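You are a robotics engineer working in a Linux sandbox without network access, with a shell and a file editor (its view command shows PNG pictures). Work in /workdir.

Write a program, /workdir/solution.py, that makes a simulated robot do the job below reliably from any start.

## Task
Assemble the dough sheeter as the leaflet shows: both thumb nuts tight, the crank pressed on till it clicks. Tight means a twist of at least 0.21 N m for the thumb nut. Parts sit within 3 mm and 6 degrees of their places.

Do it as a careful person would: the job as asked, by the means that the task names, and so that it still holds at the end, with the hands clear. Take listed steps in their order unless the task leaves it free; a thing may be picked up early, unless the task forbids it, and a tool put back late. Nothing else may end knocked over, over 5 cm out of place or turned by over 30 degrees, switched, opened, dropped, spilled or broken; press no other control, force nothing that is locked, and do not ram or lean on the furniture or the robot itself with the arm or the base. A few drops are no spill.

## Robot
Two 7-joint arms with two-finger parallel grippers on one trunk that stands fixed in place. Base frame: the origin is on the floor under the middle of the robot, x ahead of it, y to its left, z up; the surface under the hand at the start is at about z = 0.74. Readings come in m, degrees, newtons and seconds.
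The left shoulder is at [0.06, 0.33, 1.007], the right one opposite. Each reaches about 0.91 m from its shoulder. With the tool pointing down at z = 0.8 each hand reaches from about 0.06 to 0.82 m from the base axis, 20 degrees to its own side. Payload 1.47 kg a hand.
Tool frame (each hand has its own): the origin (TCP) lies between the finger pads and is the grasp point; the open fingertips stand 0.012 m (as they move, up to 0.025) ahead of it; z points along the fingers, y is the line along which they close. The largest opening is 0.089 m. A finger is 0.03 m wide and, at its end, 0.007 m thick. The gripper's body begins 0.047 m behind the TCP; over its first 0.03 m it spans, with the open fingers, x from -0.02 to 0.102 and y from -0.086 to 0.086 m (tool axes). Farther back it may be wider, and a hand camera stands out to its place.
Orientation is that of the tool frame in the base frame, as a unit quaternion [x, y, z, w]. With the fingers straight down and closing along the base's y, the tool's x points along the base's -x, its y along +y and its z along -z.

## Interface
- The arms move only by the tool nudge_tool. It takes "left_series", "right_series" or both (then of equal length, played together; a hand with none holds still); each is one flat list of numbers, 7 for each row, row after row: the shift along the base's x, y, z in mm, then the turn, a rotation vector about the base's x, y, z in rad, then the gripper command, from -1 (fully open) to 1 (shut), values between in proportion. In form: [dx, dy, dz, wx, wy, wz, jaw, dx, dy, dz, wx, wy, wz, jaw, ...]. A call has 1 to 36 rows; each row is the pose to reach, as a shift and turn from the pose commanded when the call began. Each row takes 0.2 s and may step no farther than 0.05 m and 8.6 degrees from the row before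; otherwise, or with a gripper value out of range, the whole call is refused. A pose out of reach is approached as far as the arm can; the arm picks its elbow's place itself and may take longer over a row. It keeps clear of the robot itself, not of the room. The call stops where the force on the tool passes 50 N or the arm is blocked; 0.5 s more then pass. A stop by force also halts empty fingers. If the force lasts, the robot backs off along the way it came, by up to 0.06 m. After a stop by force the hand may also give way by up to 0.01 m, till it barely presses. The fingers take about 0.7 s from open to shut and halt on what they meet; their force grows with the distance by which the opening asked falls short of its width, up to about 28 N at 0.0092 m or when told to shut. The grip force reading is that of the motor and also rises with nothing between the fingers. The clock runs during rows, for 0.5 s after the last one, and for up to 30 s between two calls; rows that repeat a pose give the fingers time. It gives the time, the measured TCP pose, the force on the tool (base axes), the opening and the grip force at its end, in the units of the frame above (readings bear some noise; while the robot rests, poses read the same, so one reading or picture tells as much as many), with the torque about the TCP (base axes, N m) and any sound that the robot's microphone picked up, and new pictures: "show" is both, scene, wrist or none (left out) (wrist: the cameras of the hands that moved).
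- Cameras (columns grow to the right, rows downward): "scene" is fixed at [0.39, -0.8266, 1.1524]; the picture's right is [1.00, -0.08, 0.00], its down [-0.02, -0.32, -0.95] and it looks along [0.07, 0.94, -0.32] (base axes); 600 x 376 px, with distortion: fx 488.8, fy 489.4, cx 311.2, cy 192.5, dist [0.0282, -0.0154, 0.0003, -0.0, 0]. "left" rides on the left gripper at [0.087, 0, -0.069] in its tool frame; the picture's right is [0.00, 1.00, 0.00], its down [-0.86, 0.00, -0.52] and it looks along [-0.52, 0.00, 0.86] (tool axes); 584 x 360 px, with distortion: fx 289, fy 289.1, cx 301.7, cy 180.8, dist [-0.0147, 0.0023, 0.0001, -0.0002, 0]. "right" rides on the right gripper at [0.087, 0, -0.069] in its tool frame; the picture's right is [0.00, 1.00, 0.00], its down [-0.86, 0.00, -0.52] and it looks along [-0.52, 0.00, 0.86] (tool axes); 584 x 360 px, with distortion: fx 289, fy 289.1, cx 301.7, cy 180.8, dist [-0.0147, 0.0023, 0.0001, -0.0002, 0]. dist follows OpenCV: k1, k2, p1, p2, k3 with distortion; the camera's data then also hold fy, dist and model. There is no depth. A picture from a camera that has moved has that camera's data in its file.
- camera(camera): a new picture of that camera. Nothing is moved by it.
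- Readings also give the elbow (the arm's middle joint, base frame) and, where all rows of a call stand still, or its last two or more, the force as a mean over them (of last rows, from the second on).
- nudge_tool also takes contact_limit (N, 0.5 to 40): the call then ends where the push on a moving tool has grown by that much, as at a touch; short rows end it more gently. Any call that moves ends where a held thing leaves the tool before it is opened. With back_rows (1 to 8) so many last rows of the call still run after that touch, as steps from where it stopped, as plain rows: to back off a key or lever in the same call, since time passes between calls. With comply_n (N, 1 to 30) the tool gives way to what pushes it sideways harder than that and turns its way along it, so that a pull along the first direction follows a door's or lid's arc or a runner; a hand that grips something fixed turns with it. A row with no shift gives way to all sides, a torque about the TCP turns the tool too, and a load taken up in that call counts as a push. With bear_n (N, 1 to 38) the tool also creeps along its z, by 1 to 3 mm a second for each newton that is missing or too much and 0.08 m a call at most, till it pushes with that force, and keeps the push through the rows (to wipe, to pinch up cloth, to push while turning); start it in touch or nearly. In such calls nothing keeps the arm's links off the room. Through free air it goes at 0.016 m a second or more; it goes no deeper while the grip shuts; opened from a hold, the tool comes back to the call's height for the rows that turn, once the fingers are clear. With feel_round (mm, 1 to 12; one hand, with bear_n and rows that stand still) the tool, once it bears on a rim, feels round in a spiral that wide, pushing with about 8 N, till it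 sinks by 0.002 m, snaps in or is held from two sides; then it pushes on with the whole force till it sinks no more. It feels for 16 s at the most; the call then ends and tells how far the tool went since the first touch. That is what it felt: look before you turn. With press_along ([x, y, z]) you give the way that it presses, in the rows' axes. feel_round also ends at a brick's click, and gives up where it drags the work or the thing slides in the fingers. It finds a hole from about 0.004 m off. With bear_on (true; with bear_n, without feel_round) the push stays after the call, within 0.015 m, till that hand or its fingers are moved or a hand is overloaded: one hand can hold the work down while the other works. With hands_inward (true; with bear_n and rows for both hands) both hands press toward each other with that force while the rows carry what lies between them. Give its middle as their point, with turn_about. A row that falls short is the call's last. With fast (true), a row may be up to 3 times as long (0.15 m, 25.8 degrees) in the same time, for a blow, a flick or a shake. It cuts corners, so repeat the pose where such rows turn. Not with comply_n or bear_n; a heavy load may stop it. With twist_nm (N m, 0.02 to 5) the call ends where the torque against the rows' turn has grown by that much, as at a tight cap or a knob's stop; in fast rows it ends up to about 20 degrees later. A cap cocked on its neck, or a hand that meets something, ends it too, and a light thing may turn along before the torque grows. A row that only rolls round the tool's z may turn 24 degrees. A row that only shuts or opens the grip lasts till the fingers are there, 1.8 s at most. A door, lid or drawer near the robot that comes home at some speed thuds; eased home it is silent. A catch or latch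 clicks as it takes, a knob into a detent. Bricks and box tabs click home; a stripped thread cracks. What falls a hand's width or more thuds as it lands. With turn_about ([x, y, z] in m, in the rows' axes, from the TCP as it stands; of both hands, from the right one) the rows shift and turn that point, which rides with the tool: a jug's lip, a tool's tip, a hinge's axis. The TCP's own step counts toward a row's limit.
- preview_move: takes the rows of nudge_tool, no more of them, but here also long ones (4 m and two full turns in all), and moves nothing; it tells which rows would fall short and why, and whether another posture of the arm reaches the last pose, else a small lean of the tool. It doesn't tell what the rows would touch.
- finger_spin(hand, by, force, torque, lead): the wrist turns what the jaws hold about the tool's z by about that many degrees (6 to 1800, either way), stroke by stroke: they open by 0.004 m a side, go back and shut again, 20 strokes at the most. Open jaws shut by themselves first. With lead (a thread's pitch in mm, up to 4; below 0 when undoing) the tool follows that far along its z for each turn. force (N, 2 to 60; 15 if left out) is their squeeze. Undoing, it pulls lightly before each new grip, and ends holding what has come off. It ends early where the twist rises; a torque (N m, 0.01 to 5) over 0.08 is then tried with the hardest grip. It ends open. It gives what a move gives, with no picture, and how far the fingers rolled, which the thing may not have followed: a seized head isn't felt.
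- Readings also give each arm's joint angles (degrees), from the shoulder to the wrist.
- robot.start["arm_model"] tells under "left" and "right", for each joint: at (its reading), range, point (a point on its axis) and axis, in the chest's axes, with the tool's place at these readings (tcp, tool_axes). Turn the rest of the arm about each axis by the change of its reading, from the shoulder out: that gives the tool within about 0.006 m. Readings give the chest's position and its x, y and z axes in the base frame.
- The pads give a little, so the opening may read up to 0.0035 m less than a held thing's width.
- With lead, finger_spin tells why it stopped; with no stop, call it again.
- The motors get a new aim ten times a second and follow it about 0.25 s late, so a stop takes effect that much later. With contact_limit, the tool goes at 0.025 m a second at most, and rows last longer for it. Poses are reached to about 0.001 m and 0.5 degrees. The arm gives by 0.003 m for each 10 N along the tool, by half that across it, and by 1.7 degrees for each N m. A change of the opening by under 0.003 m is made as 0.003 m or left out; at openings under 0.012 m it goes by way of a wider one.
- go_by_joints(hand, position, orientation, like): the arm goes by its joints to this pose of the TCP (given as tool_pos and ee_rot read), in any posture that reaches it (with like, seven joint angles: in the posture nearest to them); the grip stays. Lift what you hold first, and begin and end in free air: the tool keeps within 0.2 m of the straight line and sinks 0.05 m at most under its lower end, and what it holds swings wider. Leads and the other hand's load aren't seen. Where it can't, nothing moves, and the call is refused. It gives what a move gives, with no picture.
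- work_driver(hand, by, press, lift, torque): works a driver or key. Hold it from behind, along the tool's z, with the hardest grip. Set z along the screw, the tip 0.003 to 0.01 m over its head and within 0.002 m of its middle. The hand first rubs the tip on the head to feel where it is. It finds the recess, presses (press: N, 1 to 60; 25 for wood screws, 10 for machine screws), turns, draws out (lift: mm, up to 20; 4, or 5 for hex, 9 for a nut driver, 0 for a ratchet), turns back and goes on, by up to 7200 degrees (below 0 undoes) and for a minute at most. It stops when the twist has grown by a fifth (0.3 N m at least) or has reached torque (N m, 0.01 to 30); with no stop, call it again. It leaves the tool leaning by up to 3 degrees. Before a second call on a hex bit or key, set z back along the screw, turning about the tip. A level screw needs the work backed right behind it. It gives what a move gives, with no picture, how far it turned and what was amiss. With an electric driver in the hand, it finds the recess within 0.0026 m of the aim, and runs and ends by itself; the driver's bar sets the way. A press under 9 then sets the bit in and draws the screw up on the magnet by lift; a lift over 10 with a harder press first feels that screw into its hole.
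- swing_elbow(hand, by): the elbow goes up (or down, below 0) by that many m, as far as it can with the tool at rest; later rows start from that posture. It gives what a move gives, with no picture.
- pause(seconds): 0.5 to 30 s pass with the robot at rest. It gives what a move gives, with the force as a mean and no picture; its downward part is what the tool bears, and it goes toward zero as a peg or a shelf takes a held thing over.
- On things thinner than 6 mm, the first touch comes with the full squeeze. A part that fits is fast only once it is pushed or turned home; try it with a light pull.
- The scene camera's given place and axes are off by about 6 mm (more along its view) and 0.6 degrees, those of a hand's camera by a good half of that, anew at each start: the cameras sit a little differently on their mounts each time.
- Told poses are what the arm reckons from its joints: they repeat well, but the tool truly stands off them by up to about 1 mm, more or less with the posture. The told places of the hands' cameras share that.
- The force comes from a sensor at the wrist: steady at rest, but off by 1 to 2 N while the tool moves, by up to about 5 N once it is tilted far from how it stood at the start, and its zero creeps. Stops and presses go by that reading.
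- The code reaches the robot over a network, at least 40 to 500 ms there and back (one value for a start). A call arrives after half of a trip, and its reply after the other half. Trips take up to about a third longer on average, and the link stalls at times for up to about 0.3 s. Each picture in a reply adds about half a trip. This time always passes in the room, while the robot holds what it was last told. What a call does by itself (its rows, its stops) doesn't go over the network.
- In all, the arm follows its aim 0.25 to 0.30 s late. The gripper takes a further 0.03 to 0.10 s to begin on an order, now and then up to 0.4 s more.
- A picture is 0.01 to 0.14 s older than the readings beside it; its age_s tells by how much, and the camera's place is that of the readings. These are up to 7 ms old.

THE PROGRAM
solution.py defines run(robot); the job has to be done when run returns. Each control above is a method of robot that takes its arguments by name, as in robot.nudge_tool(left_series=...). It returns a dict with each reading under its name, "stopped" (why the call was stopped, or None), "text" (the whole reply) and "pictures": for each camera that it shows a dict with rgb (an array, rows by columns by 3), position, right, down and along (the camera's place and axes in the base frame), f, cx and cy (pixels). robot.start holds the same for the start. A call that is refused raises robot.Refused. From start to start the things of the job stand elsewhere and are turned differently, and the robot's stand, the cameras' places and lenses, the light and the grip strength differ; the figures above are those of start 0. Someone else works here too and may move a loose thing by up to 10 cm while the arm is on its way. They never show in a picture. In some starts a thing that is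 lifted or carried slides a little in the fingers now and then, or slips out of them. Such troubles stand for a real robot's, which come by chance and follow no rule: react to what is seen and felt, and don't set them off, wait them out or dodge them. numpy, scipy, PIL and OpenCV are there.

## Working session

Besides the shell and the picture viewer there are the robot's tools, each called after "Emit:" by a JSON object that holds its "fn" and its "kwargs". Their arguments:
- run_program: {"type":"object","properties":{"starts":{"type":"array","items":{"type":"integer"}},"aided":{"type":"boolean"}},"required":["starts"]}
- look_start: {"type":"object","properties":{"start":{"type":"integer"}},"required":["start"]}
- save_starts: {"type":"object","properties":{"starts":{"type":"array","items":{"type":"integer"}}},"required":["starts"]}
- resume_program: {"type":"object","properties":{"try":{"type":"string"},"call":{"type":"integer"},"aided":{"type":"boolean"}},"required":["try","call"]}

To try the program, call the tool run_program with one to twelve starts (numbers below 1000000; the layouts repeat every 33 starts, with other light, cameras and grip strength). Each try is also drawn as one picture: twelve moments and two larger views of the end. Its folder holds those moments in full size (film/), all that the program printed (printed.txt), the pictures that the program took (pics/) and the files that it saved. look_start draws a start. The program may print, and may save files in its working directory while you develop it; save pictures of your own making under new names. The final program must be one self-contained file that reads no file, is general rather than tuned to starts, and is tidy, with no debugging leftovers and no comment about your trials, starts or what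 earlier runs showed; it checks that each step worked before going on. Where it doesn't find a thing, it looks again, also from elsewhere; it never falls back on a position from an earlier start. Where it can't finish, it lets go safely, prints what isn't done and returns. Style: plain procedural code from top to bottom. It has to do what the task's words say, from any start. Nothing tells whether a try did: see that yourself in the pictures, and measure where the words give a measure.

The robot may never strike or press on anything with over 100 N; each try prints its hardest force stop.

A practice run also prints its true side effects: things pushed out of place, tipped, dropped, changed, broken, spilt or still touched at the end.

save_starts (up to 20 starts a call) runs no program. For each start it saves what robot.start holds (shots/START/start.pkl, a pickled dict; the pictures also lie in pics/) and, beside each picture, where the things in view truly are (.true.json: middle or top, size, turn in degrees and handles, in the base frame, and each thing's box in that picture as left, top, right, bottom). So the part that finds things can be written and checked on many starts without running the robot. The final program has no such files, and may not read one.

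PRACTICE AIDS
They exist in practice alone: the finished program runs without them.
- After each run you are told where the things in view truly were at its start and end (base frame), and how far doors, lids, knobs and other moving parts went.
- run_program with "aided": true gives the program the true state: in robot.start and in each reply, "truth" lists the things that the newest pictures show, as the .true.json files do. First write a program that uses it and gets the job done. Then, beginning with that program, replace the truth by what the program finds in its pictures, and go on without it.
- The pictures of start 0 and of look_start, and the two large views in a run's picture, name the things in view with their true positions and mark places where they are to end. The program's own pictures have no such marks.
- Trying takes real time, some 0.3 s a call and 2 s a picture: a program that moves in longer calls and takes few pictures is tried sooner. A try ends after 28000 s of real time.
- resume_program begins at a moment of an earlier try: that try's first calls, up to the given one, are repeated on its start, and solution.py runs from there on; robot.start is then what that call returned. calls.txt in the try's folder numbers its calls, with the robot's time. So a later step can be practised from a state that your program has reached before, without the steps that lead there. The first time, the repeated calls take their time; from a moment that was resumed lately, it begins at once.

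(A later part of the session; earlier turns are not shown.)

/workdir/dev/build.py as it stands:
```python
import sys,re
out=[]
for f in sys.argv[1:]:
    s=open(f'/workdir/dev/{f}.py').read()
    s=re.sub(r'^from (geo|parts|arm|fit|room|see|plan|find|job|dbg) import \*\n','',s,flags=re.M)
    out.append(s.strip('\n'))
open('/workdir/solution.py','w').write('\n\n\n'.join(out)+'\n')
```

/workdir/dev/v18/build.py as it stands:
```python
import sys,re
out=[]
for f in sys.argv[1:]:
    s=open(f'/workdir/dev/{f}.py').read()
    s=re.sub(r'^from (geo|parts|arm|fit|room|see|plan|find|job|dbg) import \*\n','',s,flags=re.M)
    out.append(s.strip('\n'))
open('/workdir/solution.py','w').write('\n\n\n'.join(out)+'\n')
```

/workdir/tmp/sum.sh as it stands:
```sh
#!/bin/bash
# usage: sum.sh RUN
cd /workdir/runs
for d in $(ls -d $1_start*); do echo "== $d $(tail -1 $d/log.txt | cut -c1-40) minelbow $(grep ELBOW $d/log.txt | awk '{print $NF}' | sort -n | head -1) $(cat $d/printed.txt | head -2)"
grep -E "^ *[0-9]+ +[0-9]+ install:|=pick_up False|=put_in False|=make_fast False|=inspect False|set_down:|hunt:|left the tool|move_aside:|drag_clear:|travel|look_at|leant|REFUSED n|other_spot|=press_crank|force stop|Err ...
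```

Emit:
{"fn": "run_program", "kwargs": {"starts": [124,126,129,130,115,107], "aided": true}}

```text
start 124: the program ran to its end; ended at 1554 s after 632 calls; force stops 0; side effects: none; picture: runs/025_start124/film.png
truly, at the start (base frame, m): bottom bearing middle [0.463, -0.056, 0.761], turned 159.0 degrees; bottom bearing middle [0.431, 0.098, 0.756], turned 133.0 degrees; middle bearing middle [0.426, 0.282, 0.76], turned 8.0 degrees; middle bearing middle [0.566, 0.174, 0.772], turned 89.0 degrees; top bearing middle [0.477, 0.287, 0.765], turned -145.0 degrees; top bearing middle [0.612, 0.455, 0.759], turned 14.0 degrees; white roller middle [0.644, 0.31, 0.779], turned 0.0 degrees; steel roller middle [0.714, 0.299, 0.779], turned 0.0 degrees; feed plate middle [0.625, -0.31, 0.772], turned -90.0 degrees; feed plate middle [0.49, -0.354, 0.771], turned -139.0 degrees; top bridge middle [0.718, -0.27, 0.77], turned -90.0 degrees; flour duster middle [0.452, -0.241, 0.78], turned -144.0 degrees; thumb nut middle [0.513, 0.223, 0.76], turned -79.0 degrees; thumb nut middle [0.493, 0.153, 0.76], turned 31.0 degrees; crank handle middle [0.503, -0.155, 0.763], turned 0.0 degrees; sheeter frame middle [0.625, 0.03, 0.825], turned -90.0 degrees
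truly, at the end (base frame, m): bottom bearing middle [0.625, -0.055, 0.801], turned 90.0 degrees; middle bearing middle [0.625, 0.116, 0.83], turned -90.0 degrees; middle bearing middle [0.625, -0.055, 0.83], turned 90.0 degrees; top bearing middle [0.625, -0.055, 0.863], turned -90.0 degrees; top bearing middle [0.625, 0.116, 0.863], turned -90.0 degrees; white roller middle [0.625, 0.031, 0.81], turned 0.0 degrees; steel roller middle [0.625, 0.02, 0.85], turned -180.0 degrees; feed plate middle [0.684, 0.031, 0.826], turned -90.0 degrees; feed plate middle [0.566, 0.031, 0.826], turned -90.0 degrees; top bridge middle [0.625, 0.03, 0.886], turned 90.0 degrees; flour duster middle [0.626, 0.03, 0.912], turned 17.0 degrees; thumb nut middle [0.605, -0.055, 0.892], turned 56.0 degrees; thumb nut middle [0.646, 0.115, 0.892], turned 109.0 degrees; crank handle middle [0.626, -0.11, 0.822], turned 1.0 degrees

start 126: the program ran to its end; ended at 1815 s after 931 calls; force stops 0; side effects: none; picture: runs/025_start126/film.png
truly, at the start (base frame, m): bottom bearing middle [0.571, 0.271, 0.756], turned -115.0 degrees; bottom bearing middle [0.359, 0.363, 0.749], turned 93.0 degrees; middle bearing middle [0.202, 0.325, 0.757], turned -91.0 degrees; middle bearing middle [0.266, 0.12, 0.772], turned -51.0 degrees; top bearing middle [0.317, 0.337, 0.765], turned 139.0 degrees; top bearing middle [0.216, 0.04, 0.751], turned 73.0 degrees; white roller middle [0.444, 0.21, 0.779], turned 0.0 degrees; steel roller middle [0.514, 0.199, 0.779], turned 0.0 degrees; feed plate middle [0.425, -0.41, 0.772], turned -90.0 degrees; feed plate middle [0.29, -0.356, 0.77], turned 8.0 degrees; top bridge middle [0.518, -0.37, 0.77], turned -90.0 degrees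; flour duster middle [0.461, -0.218, 0.78], turned -161.0 degrees; thumb nut middle [0.257, 0.255, 0.76], turned -76.0 degrees; thumb nut middle [0.309, 0.058, 0.76], turned -106.0 degrees; crank handle middle [0.303, -0.255, 0.763], turned 0.0 degrees; sheeter frame middle [0.425, -0.07, 0.825], turned -90.0 degrees
truly, at the end (base frame, m): bottom bearing middle [0.425, -0.155, 0.801], turned 91.0 degrees; bottom bearing middle [0.424, 0.016, 0.801], turned 90.0 degrees; middle bearing middle [0.425, 0.016, 0.83], turned 90.0 degrees; middle bearing middle [0.425, -0.155, 0.83], turned -90.0 degrees; top bearing middle [0.425, 0.016, 0.863], turned 90.0 degrees; white roller middle [0.425, -0.069, 0.81], turned 180.0 degrees; steel roller middle [0.425, -0.08, 0.85], turned -180.0 degrees; feed plate middle [0.484, -0.07, 0.826], turned -90.0 degrees; feed plate middle [0.365, -0.07, 0.826], turned 92.0 degrees; top bridge middle [0.425, -0.07, 0.886], turned -89.0 degrees; flour duster middle [0.425, -0.07, 0.912], turned 140.0 degrees; thumb nut middle [0.405, -0.155, 0.892], turned -30.0 degrees; thumb nut middle [0.445, 0.015, 0.892], turned -177.0 degrees; crank handle middle [0.423, -0.21, 0.823], turned -178.0 degrees

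start 129: the program ran to its end; ended at 1652 s after 751 calls; force stops 0; side effects: none; picture: runs/025_start129/film.png
truly, at the start (base frame, m): bottom bearing middle [0.507, 0.227, 0.761], turned -113.0 degrees; bottom bearing middle [0.45, 0.425, 0.751], turned -179.0 degrees; middle bearing middle [0.547, 0.389, 0.772], turned 71.0 degrees; middle bearing middle [0.397, 0.291, 0.772], turned 135.0 degrees; top bearing middle [0.379, 0.372, 0.759], turned -91.0 degrees; top bearing middle [0.472, 0.311, 0.765], turned 26.0 degrees; white roller middle [0.594, 0.26, 0.779], turned 0.0 degrees; steel roller middle [0.664, 0.249, 0.779], turned 0.0 degrees; feed plate middle [0.454, -0.423, 0.771], turned -78.0 degrees; feed plate middle [0.424, -0.303, 0.77], turned 174.0 degrees; top bridge middle [0.668, -0.32, 0.77], turned -90.0 degrees; flour duster middle [0.725, -0.102, 0.768], turned -150.0 degrees; thumb nut middle [0.432, 0.11, 0.76], turned 132.0 degrees; thumb nut middle [0.378, 0.171, 0.754], turned -90.0 degrees; crank handle middle [0.453, -0.205, 0.763], turned 0.0 degrees; sheeter frame middle [0.575, -0.02, 0.825], turned -90.0 degrees
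truly, at the end (base frame, m): bottom bearing middle [0.575, -0.106, 0.801], turned 90.0 degrees; middle bearing middle [0.575, 0.065, 0.83], turned 90.0 degrees; middle bearing middle [0.575, -0.106, 0.83], turned 90.0 degrees; top bearing middle [0.575, 0.065, 0.863], turned -90.0 degrees; top bearing middle [0.575, -0.105, 0.863], turned -90.0 degrees; white roller middle [0.576, -0.021, 0.81], turned 180.0 degrees; steel roller middle [0.576, -0.03, 0.85], turned -180.0 degrees; feed plate middle [0.516, -0.02, 0.826], turned 90.0 degrees; feed plate middle [0.635, -0.02, 0.826], turned 90.0 degrees; top bridge middle [0.575, -0.02, 0.886], turned -90.0 degrees; flour duster middle [0.575, -0.019, 0.912], turned -27.0 degrees; thumb nut middle [0.596, 0.065, 0.892], turned -62.0 degrees; thumb nut middle [0.555, -0.105, 0.892], turned 169.0 degrees; crank handle middle [0.573, -0.16, 0.822], turned 180.0 degrees

start 130: the program ran to its end; ended at 1242 s after 663 calls; force stops 14, the hardest at 61 N; side effects: sheeter driver is still touched; picture: runs/025_start130/film.png
truly, at the start (base frame, m): bottom bearing middle [0.36, 0.306, 0.761], turned -167.0 degrees; bottom bearing middle [0.57, 0.212, 0.755], turned -136.0 degrees; middle bearing middle [0.581, 0.057, 0.751], turned -136.0 degrees; middle bearing middle [0.462, 0.18, 0.772], turned -77.0 degrees; top bearing middle [0.295, 0.136, 0.765], turned 124.0 degrees; top bearing middle [0.208, 0.259, 0.751], turned -129.0 degrees; white roller middle [0.444, 0.31, 0.779], turned 0.0 degrees; steel roller middle [0.514, 0.299, 0.779], turned 0.0 degrees; feed plate middle [0.425, -0.31, 0.772], turned -90.0 degrees; feed plate middle [0.308, -0.407, 0.765], turned -105.0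 degrees; top bridge middle [0.518, -0.27, 0.77], turned -90.0 degrees; flour duster middle [0.368, 0.208, 0.78], turned 58.0 degrees; thumb nut middle [0.497, -0.136, 0.76], turned 178.0 degrees; thumb nut middle [0.552, -0.032, 0.76], turned 25.0 degrees; crank handle middle [0.303, -0.155, 0.763], turned 0.0 degrees; sheeter frame middle [0.425, 0.03, 0.825], turned -90.0 degrees
truly, at the end (base frame, m): bottom bearing middle [0.415, -0.121, 0.801], turned 87.0 degrees; middle bearing middle [0.415, -0.121, 0.83], turned -93.0 degrees; middle bearing middle [0.425, 0.049, 0.83], turned -93.0 degrees; top bearing middle [0.415, -0.121, 0.863], turned 87.0 degrees; top bearing middle [0.43, -0.269, 0.763], turned -45.0 degrees; white roller middle [0.42, -0.035, 0.81], turned -4.0 degrees; steel roller middle [0.42, -0.047, 0.849], turned -2.0 degrees; feed plate middle [0.431, -0.388, 0.772], turned -89.0 degrees; feed plate middle [0.288, -0.504, 0.758], turned -91.0 degrees; top bridge middle [0.523, -0.347, 0.77], turned -89.0 degrees; flour duster middle [0.367, 0.129, 0.78], turned 59.0 degrees; thumb nut middle [0.501, -0.213, 0.76], turned 179.0 degrees; thumb nut middle [0.555, -0.108, 0.76], turned 25.0 degrees; crank handle middle [0.306, -0.235, 0.763], turned 1.0 degrees; sheeter frame middle [0.42, -0.036, 0.825], turned -94.0 degrees; sheeter board middle [0.402, -0.049, 0.76], turned -89.0 degrees
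aborted

start 115: the program ran to its end; ended at 1992 s after 859 calls; force stops 0; side effects: none; picture: runs/025_start115/film.png
truly, at the start (base frame, m): bottom bearing middle [0.276, 0.265, 0.751], turned -1.0 degrees; bottom bearing middle [0.356, 0.4, 0.761], turned 43.0 degrees; middle bearing middle [0.348, 0.131, 0.772], turned 99.0 degrees; middle bearing middle [0.645, 0.182, 0.751], turned 167.0 degrees; top bearing middle [0.341, 0.178, 0.765], turned -78.0 degrees; top bearing middle [0.43, 0.317, 0.765], turned -12.0 degrees; white roller middle [0.494, 0.36, 0.779], turned 0.0 degrees; steel roller middle [0.564, 0.349, 0.779], turned 0.0 degrees; feed plate middle [0.475, -0.26, 0.772], turned -90.0 degrees; feed plate middle [0.341, -0.325, 0.771], turned 88.0 degrees; top bridge middle [0.568, -0.22, 0.77], turned -90.0 degrees; flour duster middle [0.641, -0.067, 0.758], turned 94.0 degrees; thumb nut middle [0.283, 0.032, 0.751], turned 97.0 degrees; thumb nut middle [0.506, -0.062, 0.76], turned 48.0 degrees; crank handle middle [0.353, -0.105, 0.763], turned 0.0 degrees; sheeter frame middle [0.475, 0.08, 0.825], turned -90.0 degrees
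truly, at the end (base frame, m): bottom bearing middle [0.475, -0.005, 0.801], turned 90.0 degrees; middle bearing middle [0.475, -0.005, 0.83], turned -90.0 degrees; middle bearing middle [0.475, 0.166, 0.83], turned 90.0 degrees; top bearing middle [0.475, -0.005, 0.863], turned 90.0 degrees; top bearing middle [0.475, 0.166, 0.863], turned 90.0 degrees; white roller middle [0.476, 0.079, 0.81], turned 0.0 degrees; steel roller middle [0.475, 0.07, 0.85], turned -180.0 degrees; feed plate middle [0.535, 0.08, 0.826], turned -90.0 degrees; feed plate middle [0.415, 0.081, 0.826], turned 90.0 degrees; top bridge middle [0.476, 0.08, 0.886], turned -90.0 degrees; flour duster middle [0.476, 0.08, 0.912], turned 7.0 degrees; thumb nut middle [0.454, -0.005, 0.892], turned 77.0 degrees; thumb nut middle [0.495, 0.165, 0.892], turned -117.0 degrees; crank handle middle [0.476, -0.06, 0.822], turned 1.0 degrees

start 107: the program ran to its end; ended at 1691 s after 676 calls; force stops 0; side effects: none; picture: runs/025_start107/film.png
truly, at the start (base frame, m): bottom bearing middle [0.345, 0.155, 0.761], turned -81.0 degrees; bottom bearing middle [0.282, 0.368, 0.756], turned -130.0 degrees; middle bearing middle [0.35, 0.469, 0.766], turned -146.0 degrees; middle bearing middle [0.351, 0.243, 0.772], turned -149.0 degrees; top bearing middle [0.62, 0.313, 0.753], turned -176.0 degrees; top bearing middle [0.365, 0.401, 0.765], turned -63.0 degrees; white roller middle [0.494, 0.31, 0.779], turned 0.0 degrees; steel roller middle [0.564, 0.299, 0.779], turned 0.0 degrees; feed plate middle [0.461, -0.407, 0.765], turned -89.0 degrees; feed plate middle [0.368, -0.375, 0.771], turned -82.0 degrees; top bridge middle [0.568, -0.27, 0.77], turned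 -90.0 degrees; flour duster middle [0.624, -0.116, 0.768], turned -108.0 degrees; thumb nut middle [0.602, 0.11, 0.76], turned 33.0 degrees; thumb nut middle [0.391, 0.295, 0.76], turned 106.0 degrees; crank handle middle [0.353, -0.155, 0.763], turned 0.0 degrees; sheeter frame middle [0.475, 0.03, 0.825], turned -90.0 degrees
truly, at the end (base frame, m): bottom bearing middle [0.475, -0.055, 0.801], turned -89.0 degrees; bottom bearing middle [0.475, 0.116, 0.801], turned 90.0 degrees; middle bearing middle [0.475, 0.116, 0.83], turned -90.0 degrees; middle bearing middle [0.475, -0.055, 0.83], turned -90.0 degrees; top bearing middle [0.475, -0.055, 0.863], turned -90.0 degrees; white roller middle [0.475, 0.031, 0.81], turned 0.0 degrees; steel roller middle [0.476, 0.02, 0.85], turned -180.0 degrees; feed plate middle [0.416, 0.03, 0.826], turned 90.0 degrees; feed plate middle [0.534, 0.031, 0.826], turned -90.0 degrees; top bridge middle [0.475, 0.03, 0.886], turned 90.0 degrees; flour duster middle [0.475, 0.031, 0.912], turned 167.0 degrees; thumb nut middle [0.495, 0.115, 0.892], turned -155.0 degrees; thumb nut middle [0.455, -0.055, 0.892], turned -13.0 degrees; crank handle middle [0.473, -0.11, 0.822], turned 180.0 degrees
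```

```bash
cd /workdir/runs; ../tmp/sum.sh 025 400; n=$(grep -n "install: top bearing" 025_start130/log.txt | sed -n 2p | cut -d: -f1); tail -n +$n 025_start130/log.txt | grep -v "refind frame" | cut -c1-250 | head -50
```

```text
== 025_start107  676 1691 END real 1619.70 cpu 183.61 MB minelbow  
  feed plate: 431:SLIP 431:travel 431:=put_inFalse
== 025_start115  859 1992 END real 1980.30 cpu 264.57 MB minelbow 150.81 
  middle bearing: 278:set_down: 306:set_down: 332:SLIP 332:travel 332:=put_inFalse 344:=make_fastFalse 364:=inspectFalse 379:set_down:
  crank handle: 749:=pick_upFalse 781:=press_crankTrue
== 025_start124  632 1554 END real 1569.11 cpu 175.57 MB minelbow  
  crank handle: 549:=pick_upFalse 559:=inspectFalse 589:=press_crankTrue
== 025_start126  931 1815 END real 1901.10 cpu 273.55 MB minelbow 134.80 
  middle bearing: 272:=pick_upFalse 298:=inspectFalse
== 025_start129  751 1652 END real 1580.52 cpu 194.12 MB minelbow  
  top bearing: 353:=pick_upFalse 366:=inspectFalse
  thumb nut: 597:travel 597:=pick_upFalse 627:set_down:
== 025_start130  664 1242 END real 1369.46 cpu 196.87 MB minelbow  aborted
  bottom bearing: 96:set_down: 130:=pick_upFalse 146:=inspectFalse
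  top bearing: 461:set_down: 485:travel 485:=pick_upFalse 493:travel 497:travel 499:travel 499:look_at 503:travel 505:travel 509:travel 509:look_at 515:travel 515:=pick_upFalse 521:travel 525:travel 529:travel 529:look_at 532:travel 536:travel 540:travel 540:look_at 547:travel 547:=pick_upFalse 554:travel 558:travel 562:travel 562:look_at 565:travel 569:travel 573:travel 573:look_at 580:travel 580
 437  820 install: top bearing <0.0 85.0 110.7|0 0 0>
 437  820  inspect: top bearing<-216.3 229.7 -0.6|75 -59 -59>s0.52
 448  837   search top bearing<-215.7 230.4 -1.4|75 -59 -59>s0.54 True err[0.0 0.6 1.5]t90
 448  837   refind top bearing (444, 448) [0.5 0.7 -0.8 0.5 0.5 0.1] 0.49 err[-0.0 0.6 1.4]t90
 448  837  =inspect True
 448  837  plan top bearing<-215.7 230.4 -1.4|75 -59 -59>s0.54 <0.0 85.0 110.7|0 0 0> -> (right c29.5 grip(w25 c1.3 tip[-3.3 5.0 0.0] z[0.3 1.0 0.0]) tool<-213.4 220.9 17.6|-134 105 18> spot=<0.0 -220.0 11.5|-52 -91 91>)
 448  837  pick_up: right top bearing<-215.7 230.4 -1.4|75 -59 -59>s0.54 <-215.7 230.4 -1.4|-62 -79 79> grip(w25 c1.3 tip[-3.3 5.0 0.0] z[0.3 1.0 0.0])
 453  857   by_joints right <-95.9 -509.5 346.2|174 -45 -0> -> None
 453  857   straighten right -> None
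 456  866   refind top bearing (456) [-0.5 -2.3 -2.0 -0.2 0.3 -0.4] 0.56 err[-0.5 -1.7 -0.5]t90
 459  872   jaws right 0 -> 25.30 F [0.4 0.2 0.4]
 459  872   lift_off: right
 461  879   =lift_off True
 461  879  =pick_up True
 461  879  set_down: right <0.0 -220.0 11.5|-52 -91 91>
 464  883   REFUSED go_by_joints it found no way there; nothing moved
 464  883   by_joints right <-162.5 76.5 346.1|152 97 -0> -> None
 464  883   straighten right -> None
 467  891   refind top bearing (467) [0.0 -0.1 -0.6 -0.0 -0.1 0.1] 0.65 err[-1.1 -0.6 -0.0]t90
 469  895   >>  TOUCH right at [5.6 -228.7 30.0] F [0.5 0.0 0.4] w 25.30
 470  896   jaws right 33.00 -> 32.50 F [0.2 0.1 0.0]
 472  899  =set_down None
 472  899  inspect: top bearing<0.2 -220.4 9.9|-53 -91 90>s0.00
 478  908   search top bearing<0.5 -220.0 10.4|-53 -91 91>s0.60 True err[-0.4 -0.2 1.2]t90
 478  908   refind top bearing (475, 478) [0.3 0.4 0.4 -0.2 -0.3 0.2] 0.54 err[-0.4 -0.3 1.1]t90
 478  908  =inspect True
 478  908  plan top bearing<0.5 -220.0 10.4|-53 -91 91>s0.60 <0.0 85.0 110.7|0 0 0> -> (left c9.5 grip(w34 c1.7 tip[0.0 -1.2 2.2] z[0.0 -0.9 -0.5]) tool<-12.0 -227.1 30.3|-39 146 10> spot=<90.0 150.0 12.5|-0 0 -0>)
 478  908  pick_up: left top bearing<0.5 -220.0 10.4|-53 -91 91>s0.60 <0.5 -220.0 10.4|81 -47 -47> grip(w34 c1.7 tip[0.0 -1.2 2.2] z[0.0 -0.9 -0.5])
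 485  930   >>  stops so far: 1, the hardest at 50 N | stopped in row 6 (left hand): the force on the tool passed its limit at 50 N (the readings are from after the stop) left at [-32.0 -158.4 131.5] F [-0.8 -0.5 -0.5] w 53.20
 485  930   travel left <-31.5 -238.3 69.2|-39 146 10> -> False
 485  930  =pick_up False
 485  930  inspect: top bearing<0.5 -220.0 10.4|-53 -91 91>s0.60
 491  945   by_joints right <-96.1 -509.3 346.2|174 -45 -0> -> None
 491  945   straighten right -> None
 493  950   >>  TOUCH right at [11.9 -212.4 127.1] F [-0.4 -2.6 4.7] w 88.00
 493  950   travel right <9.7 -217.6 104.1|-178 -23 -2> -> False
 497  954   >>  TOUCH right at [11.2 -214.4 127.9] F [0.0 -1.9 4.6] w 88.50
 497  954   travel right <8.7 -215.3 104.1|-174 -46 -2> -> False
 499  957   >>  stops so far: 2, the hardest at 50 N | stopped in row 7 (right hand): the force on the tool passed its limit at 50 N (the readings are from after the stop) right at [12.9 -216.5 120.4] F [2.8 -8.2 0.2] w 87.20
 499  957   travel right <10.0 -220.0 104.1|180 -0 2> -> False
 499  957   look_at right [425.6 -190.2 764.2] 190 30 () top bearing<0.5 -220.0 10.4|-53 -91 91>s0.60 -> None
 503  962   >>  TOUCH right at [9.7 -216.3 124.2] F [-0.2 -2.7 6.9] w 87.20
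 503  962   travel right <9.7 -217.6 104.1|-178 -23 -2> -> False
 505  964   >>  stops so far: 3, the hardest at 50 N | stopped in row 5 (right hand): the force on the tool passed its limit at 50 N (the readings are from after the stop) right at [10.8 -215.9 122.0] F [0.6 -4.3 3.7] w 87.20
 505  964   travel right <10.0 -220.0 104.1|180 -0 2> -> False
 509  969   >>  TOUCH right at [11.1 -215.6 122.5] F [1.0 -5.1 3.9] w 87.20
 509  969   travel right <8.7 -215.3 104.1|-174 -46 -2> -> False
 509  969   look_at right [425.6 -190.2 764.2] 190 30 () top bearing<0.5 -220.0 10.4|-53 -91 91>s0.60 -> None
 509  969  =inspect True
 509  969  plan top bearing<0.5 -220.0 10.4|-53 -91 91>s0.60 <0.0 85.0 110.7|0 0 0> -> (left c15.4 grip(w34 c1.7 tip[0.0 -1.2 2.2] z[0.0 -0.9 -0.5]) tool<-12.0 -227.1 30.3|-39 146 10> spot=<90.0 150.0 12.5|-0 0 -0>)
```

View /workdir/runs/025_start130/film.png

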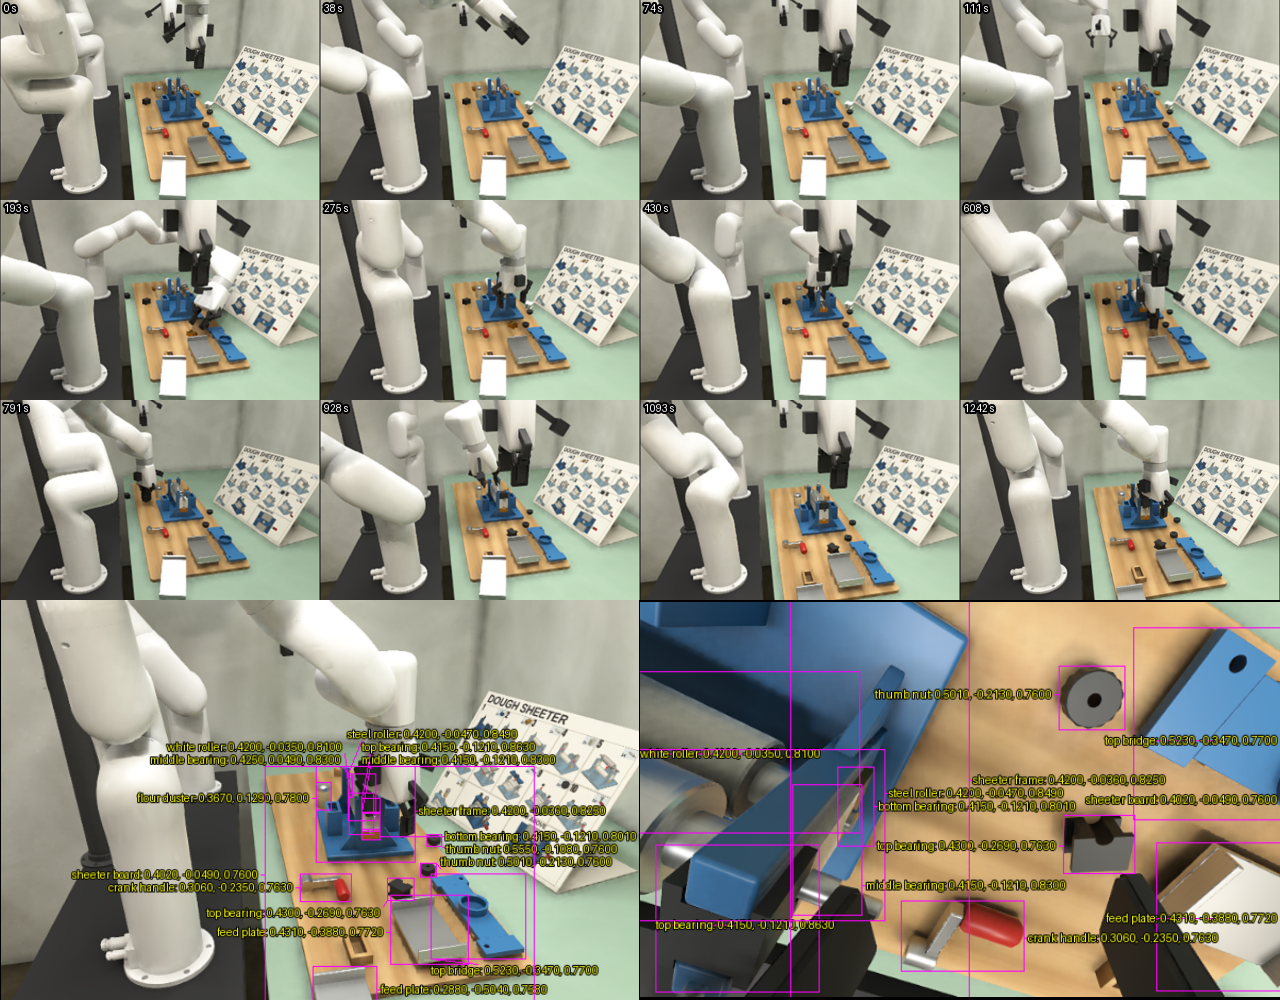

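```bash
cd /workdir/dev; wc -l *.py | tail -40; cat mk.sh; ls /workdir/runs | tail -12
```

```text
   232 find.py
    67 fit.py
   260 geo.py
    20 gm.py
   414 job.py
    21 m1.py
    12 mont.py
     5 p1.py
    37 p2.py
    25 p3.py
     9 p4.py
     9 p5.py
   167 parts.py
   254 plan.py
    15 r1.py
    16 r2.py
    15 r3.py
    22 r4.py
    20 r5.py
    19 r6.py
    19 r7.py
    21 r8.py
     6 r9.py
    40 rec.py
   267 room.py
   339 see.py
    52 shapes0.py
     4 sub.py
    13 t1.py
    18 t2.py
    16 t3.py
    26 t4.py
    21 t5.py
    27 t6.py
    31 tools.py
    15 v1.py
    71 x1.py
    23 x2.py
    17 x3.py
  3251 total
#!/bin/bash
cd /workdir/dev && python3 build.py geo parts arm fit room see plan find job "$@" && python3 -c "
import runpy; runpy.run_path('/workdir/solution.py')" && wc -l /workdir/solution.py
024_start84
024_start91
024_start93
024_start96
024_start97
024_start98
025_start107
025_start115
025_start124
025_start126
025_start129
025_start130
```

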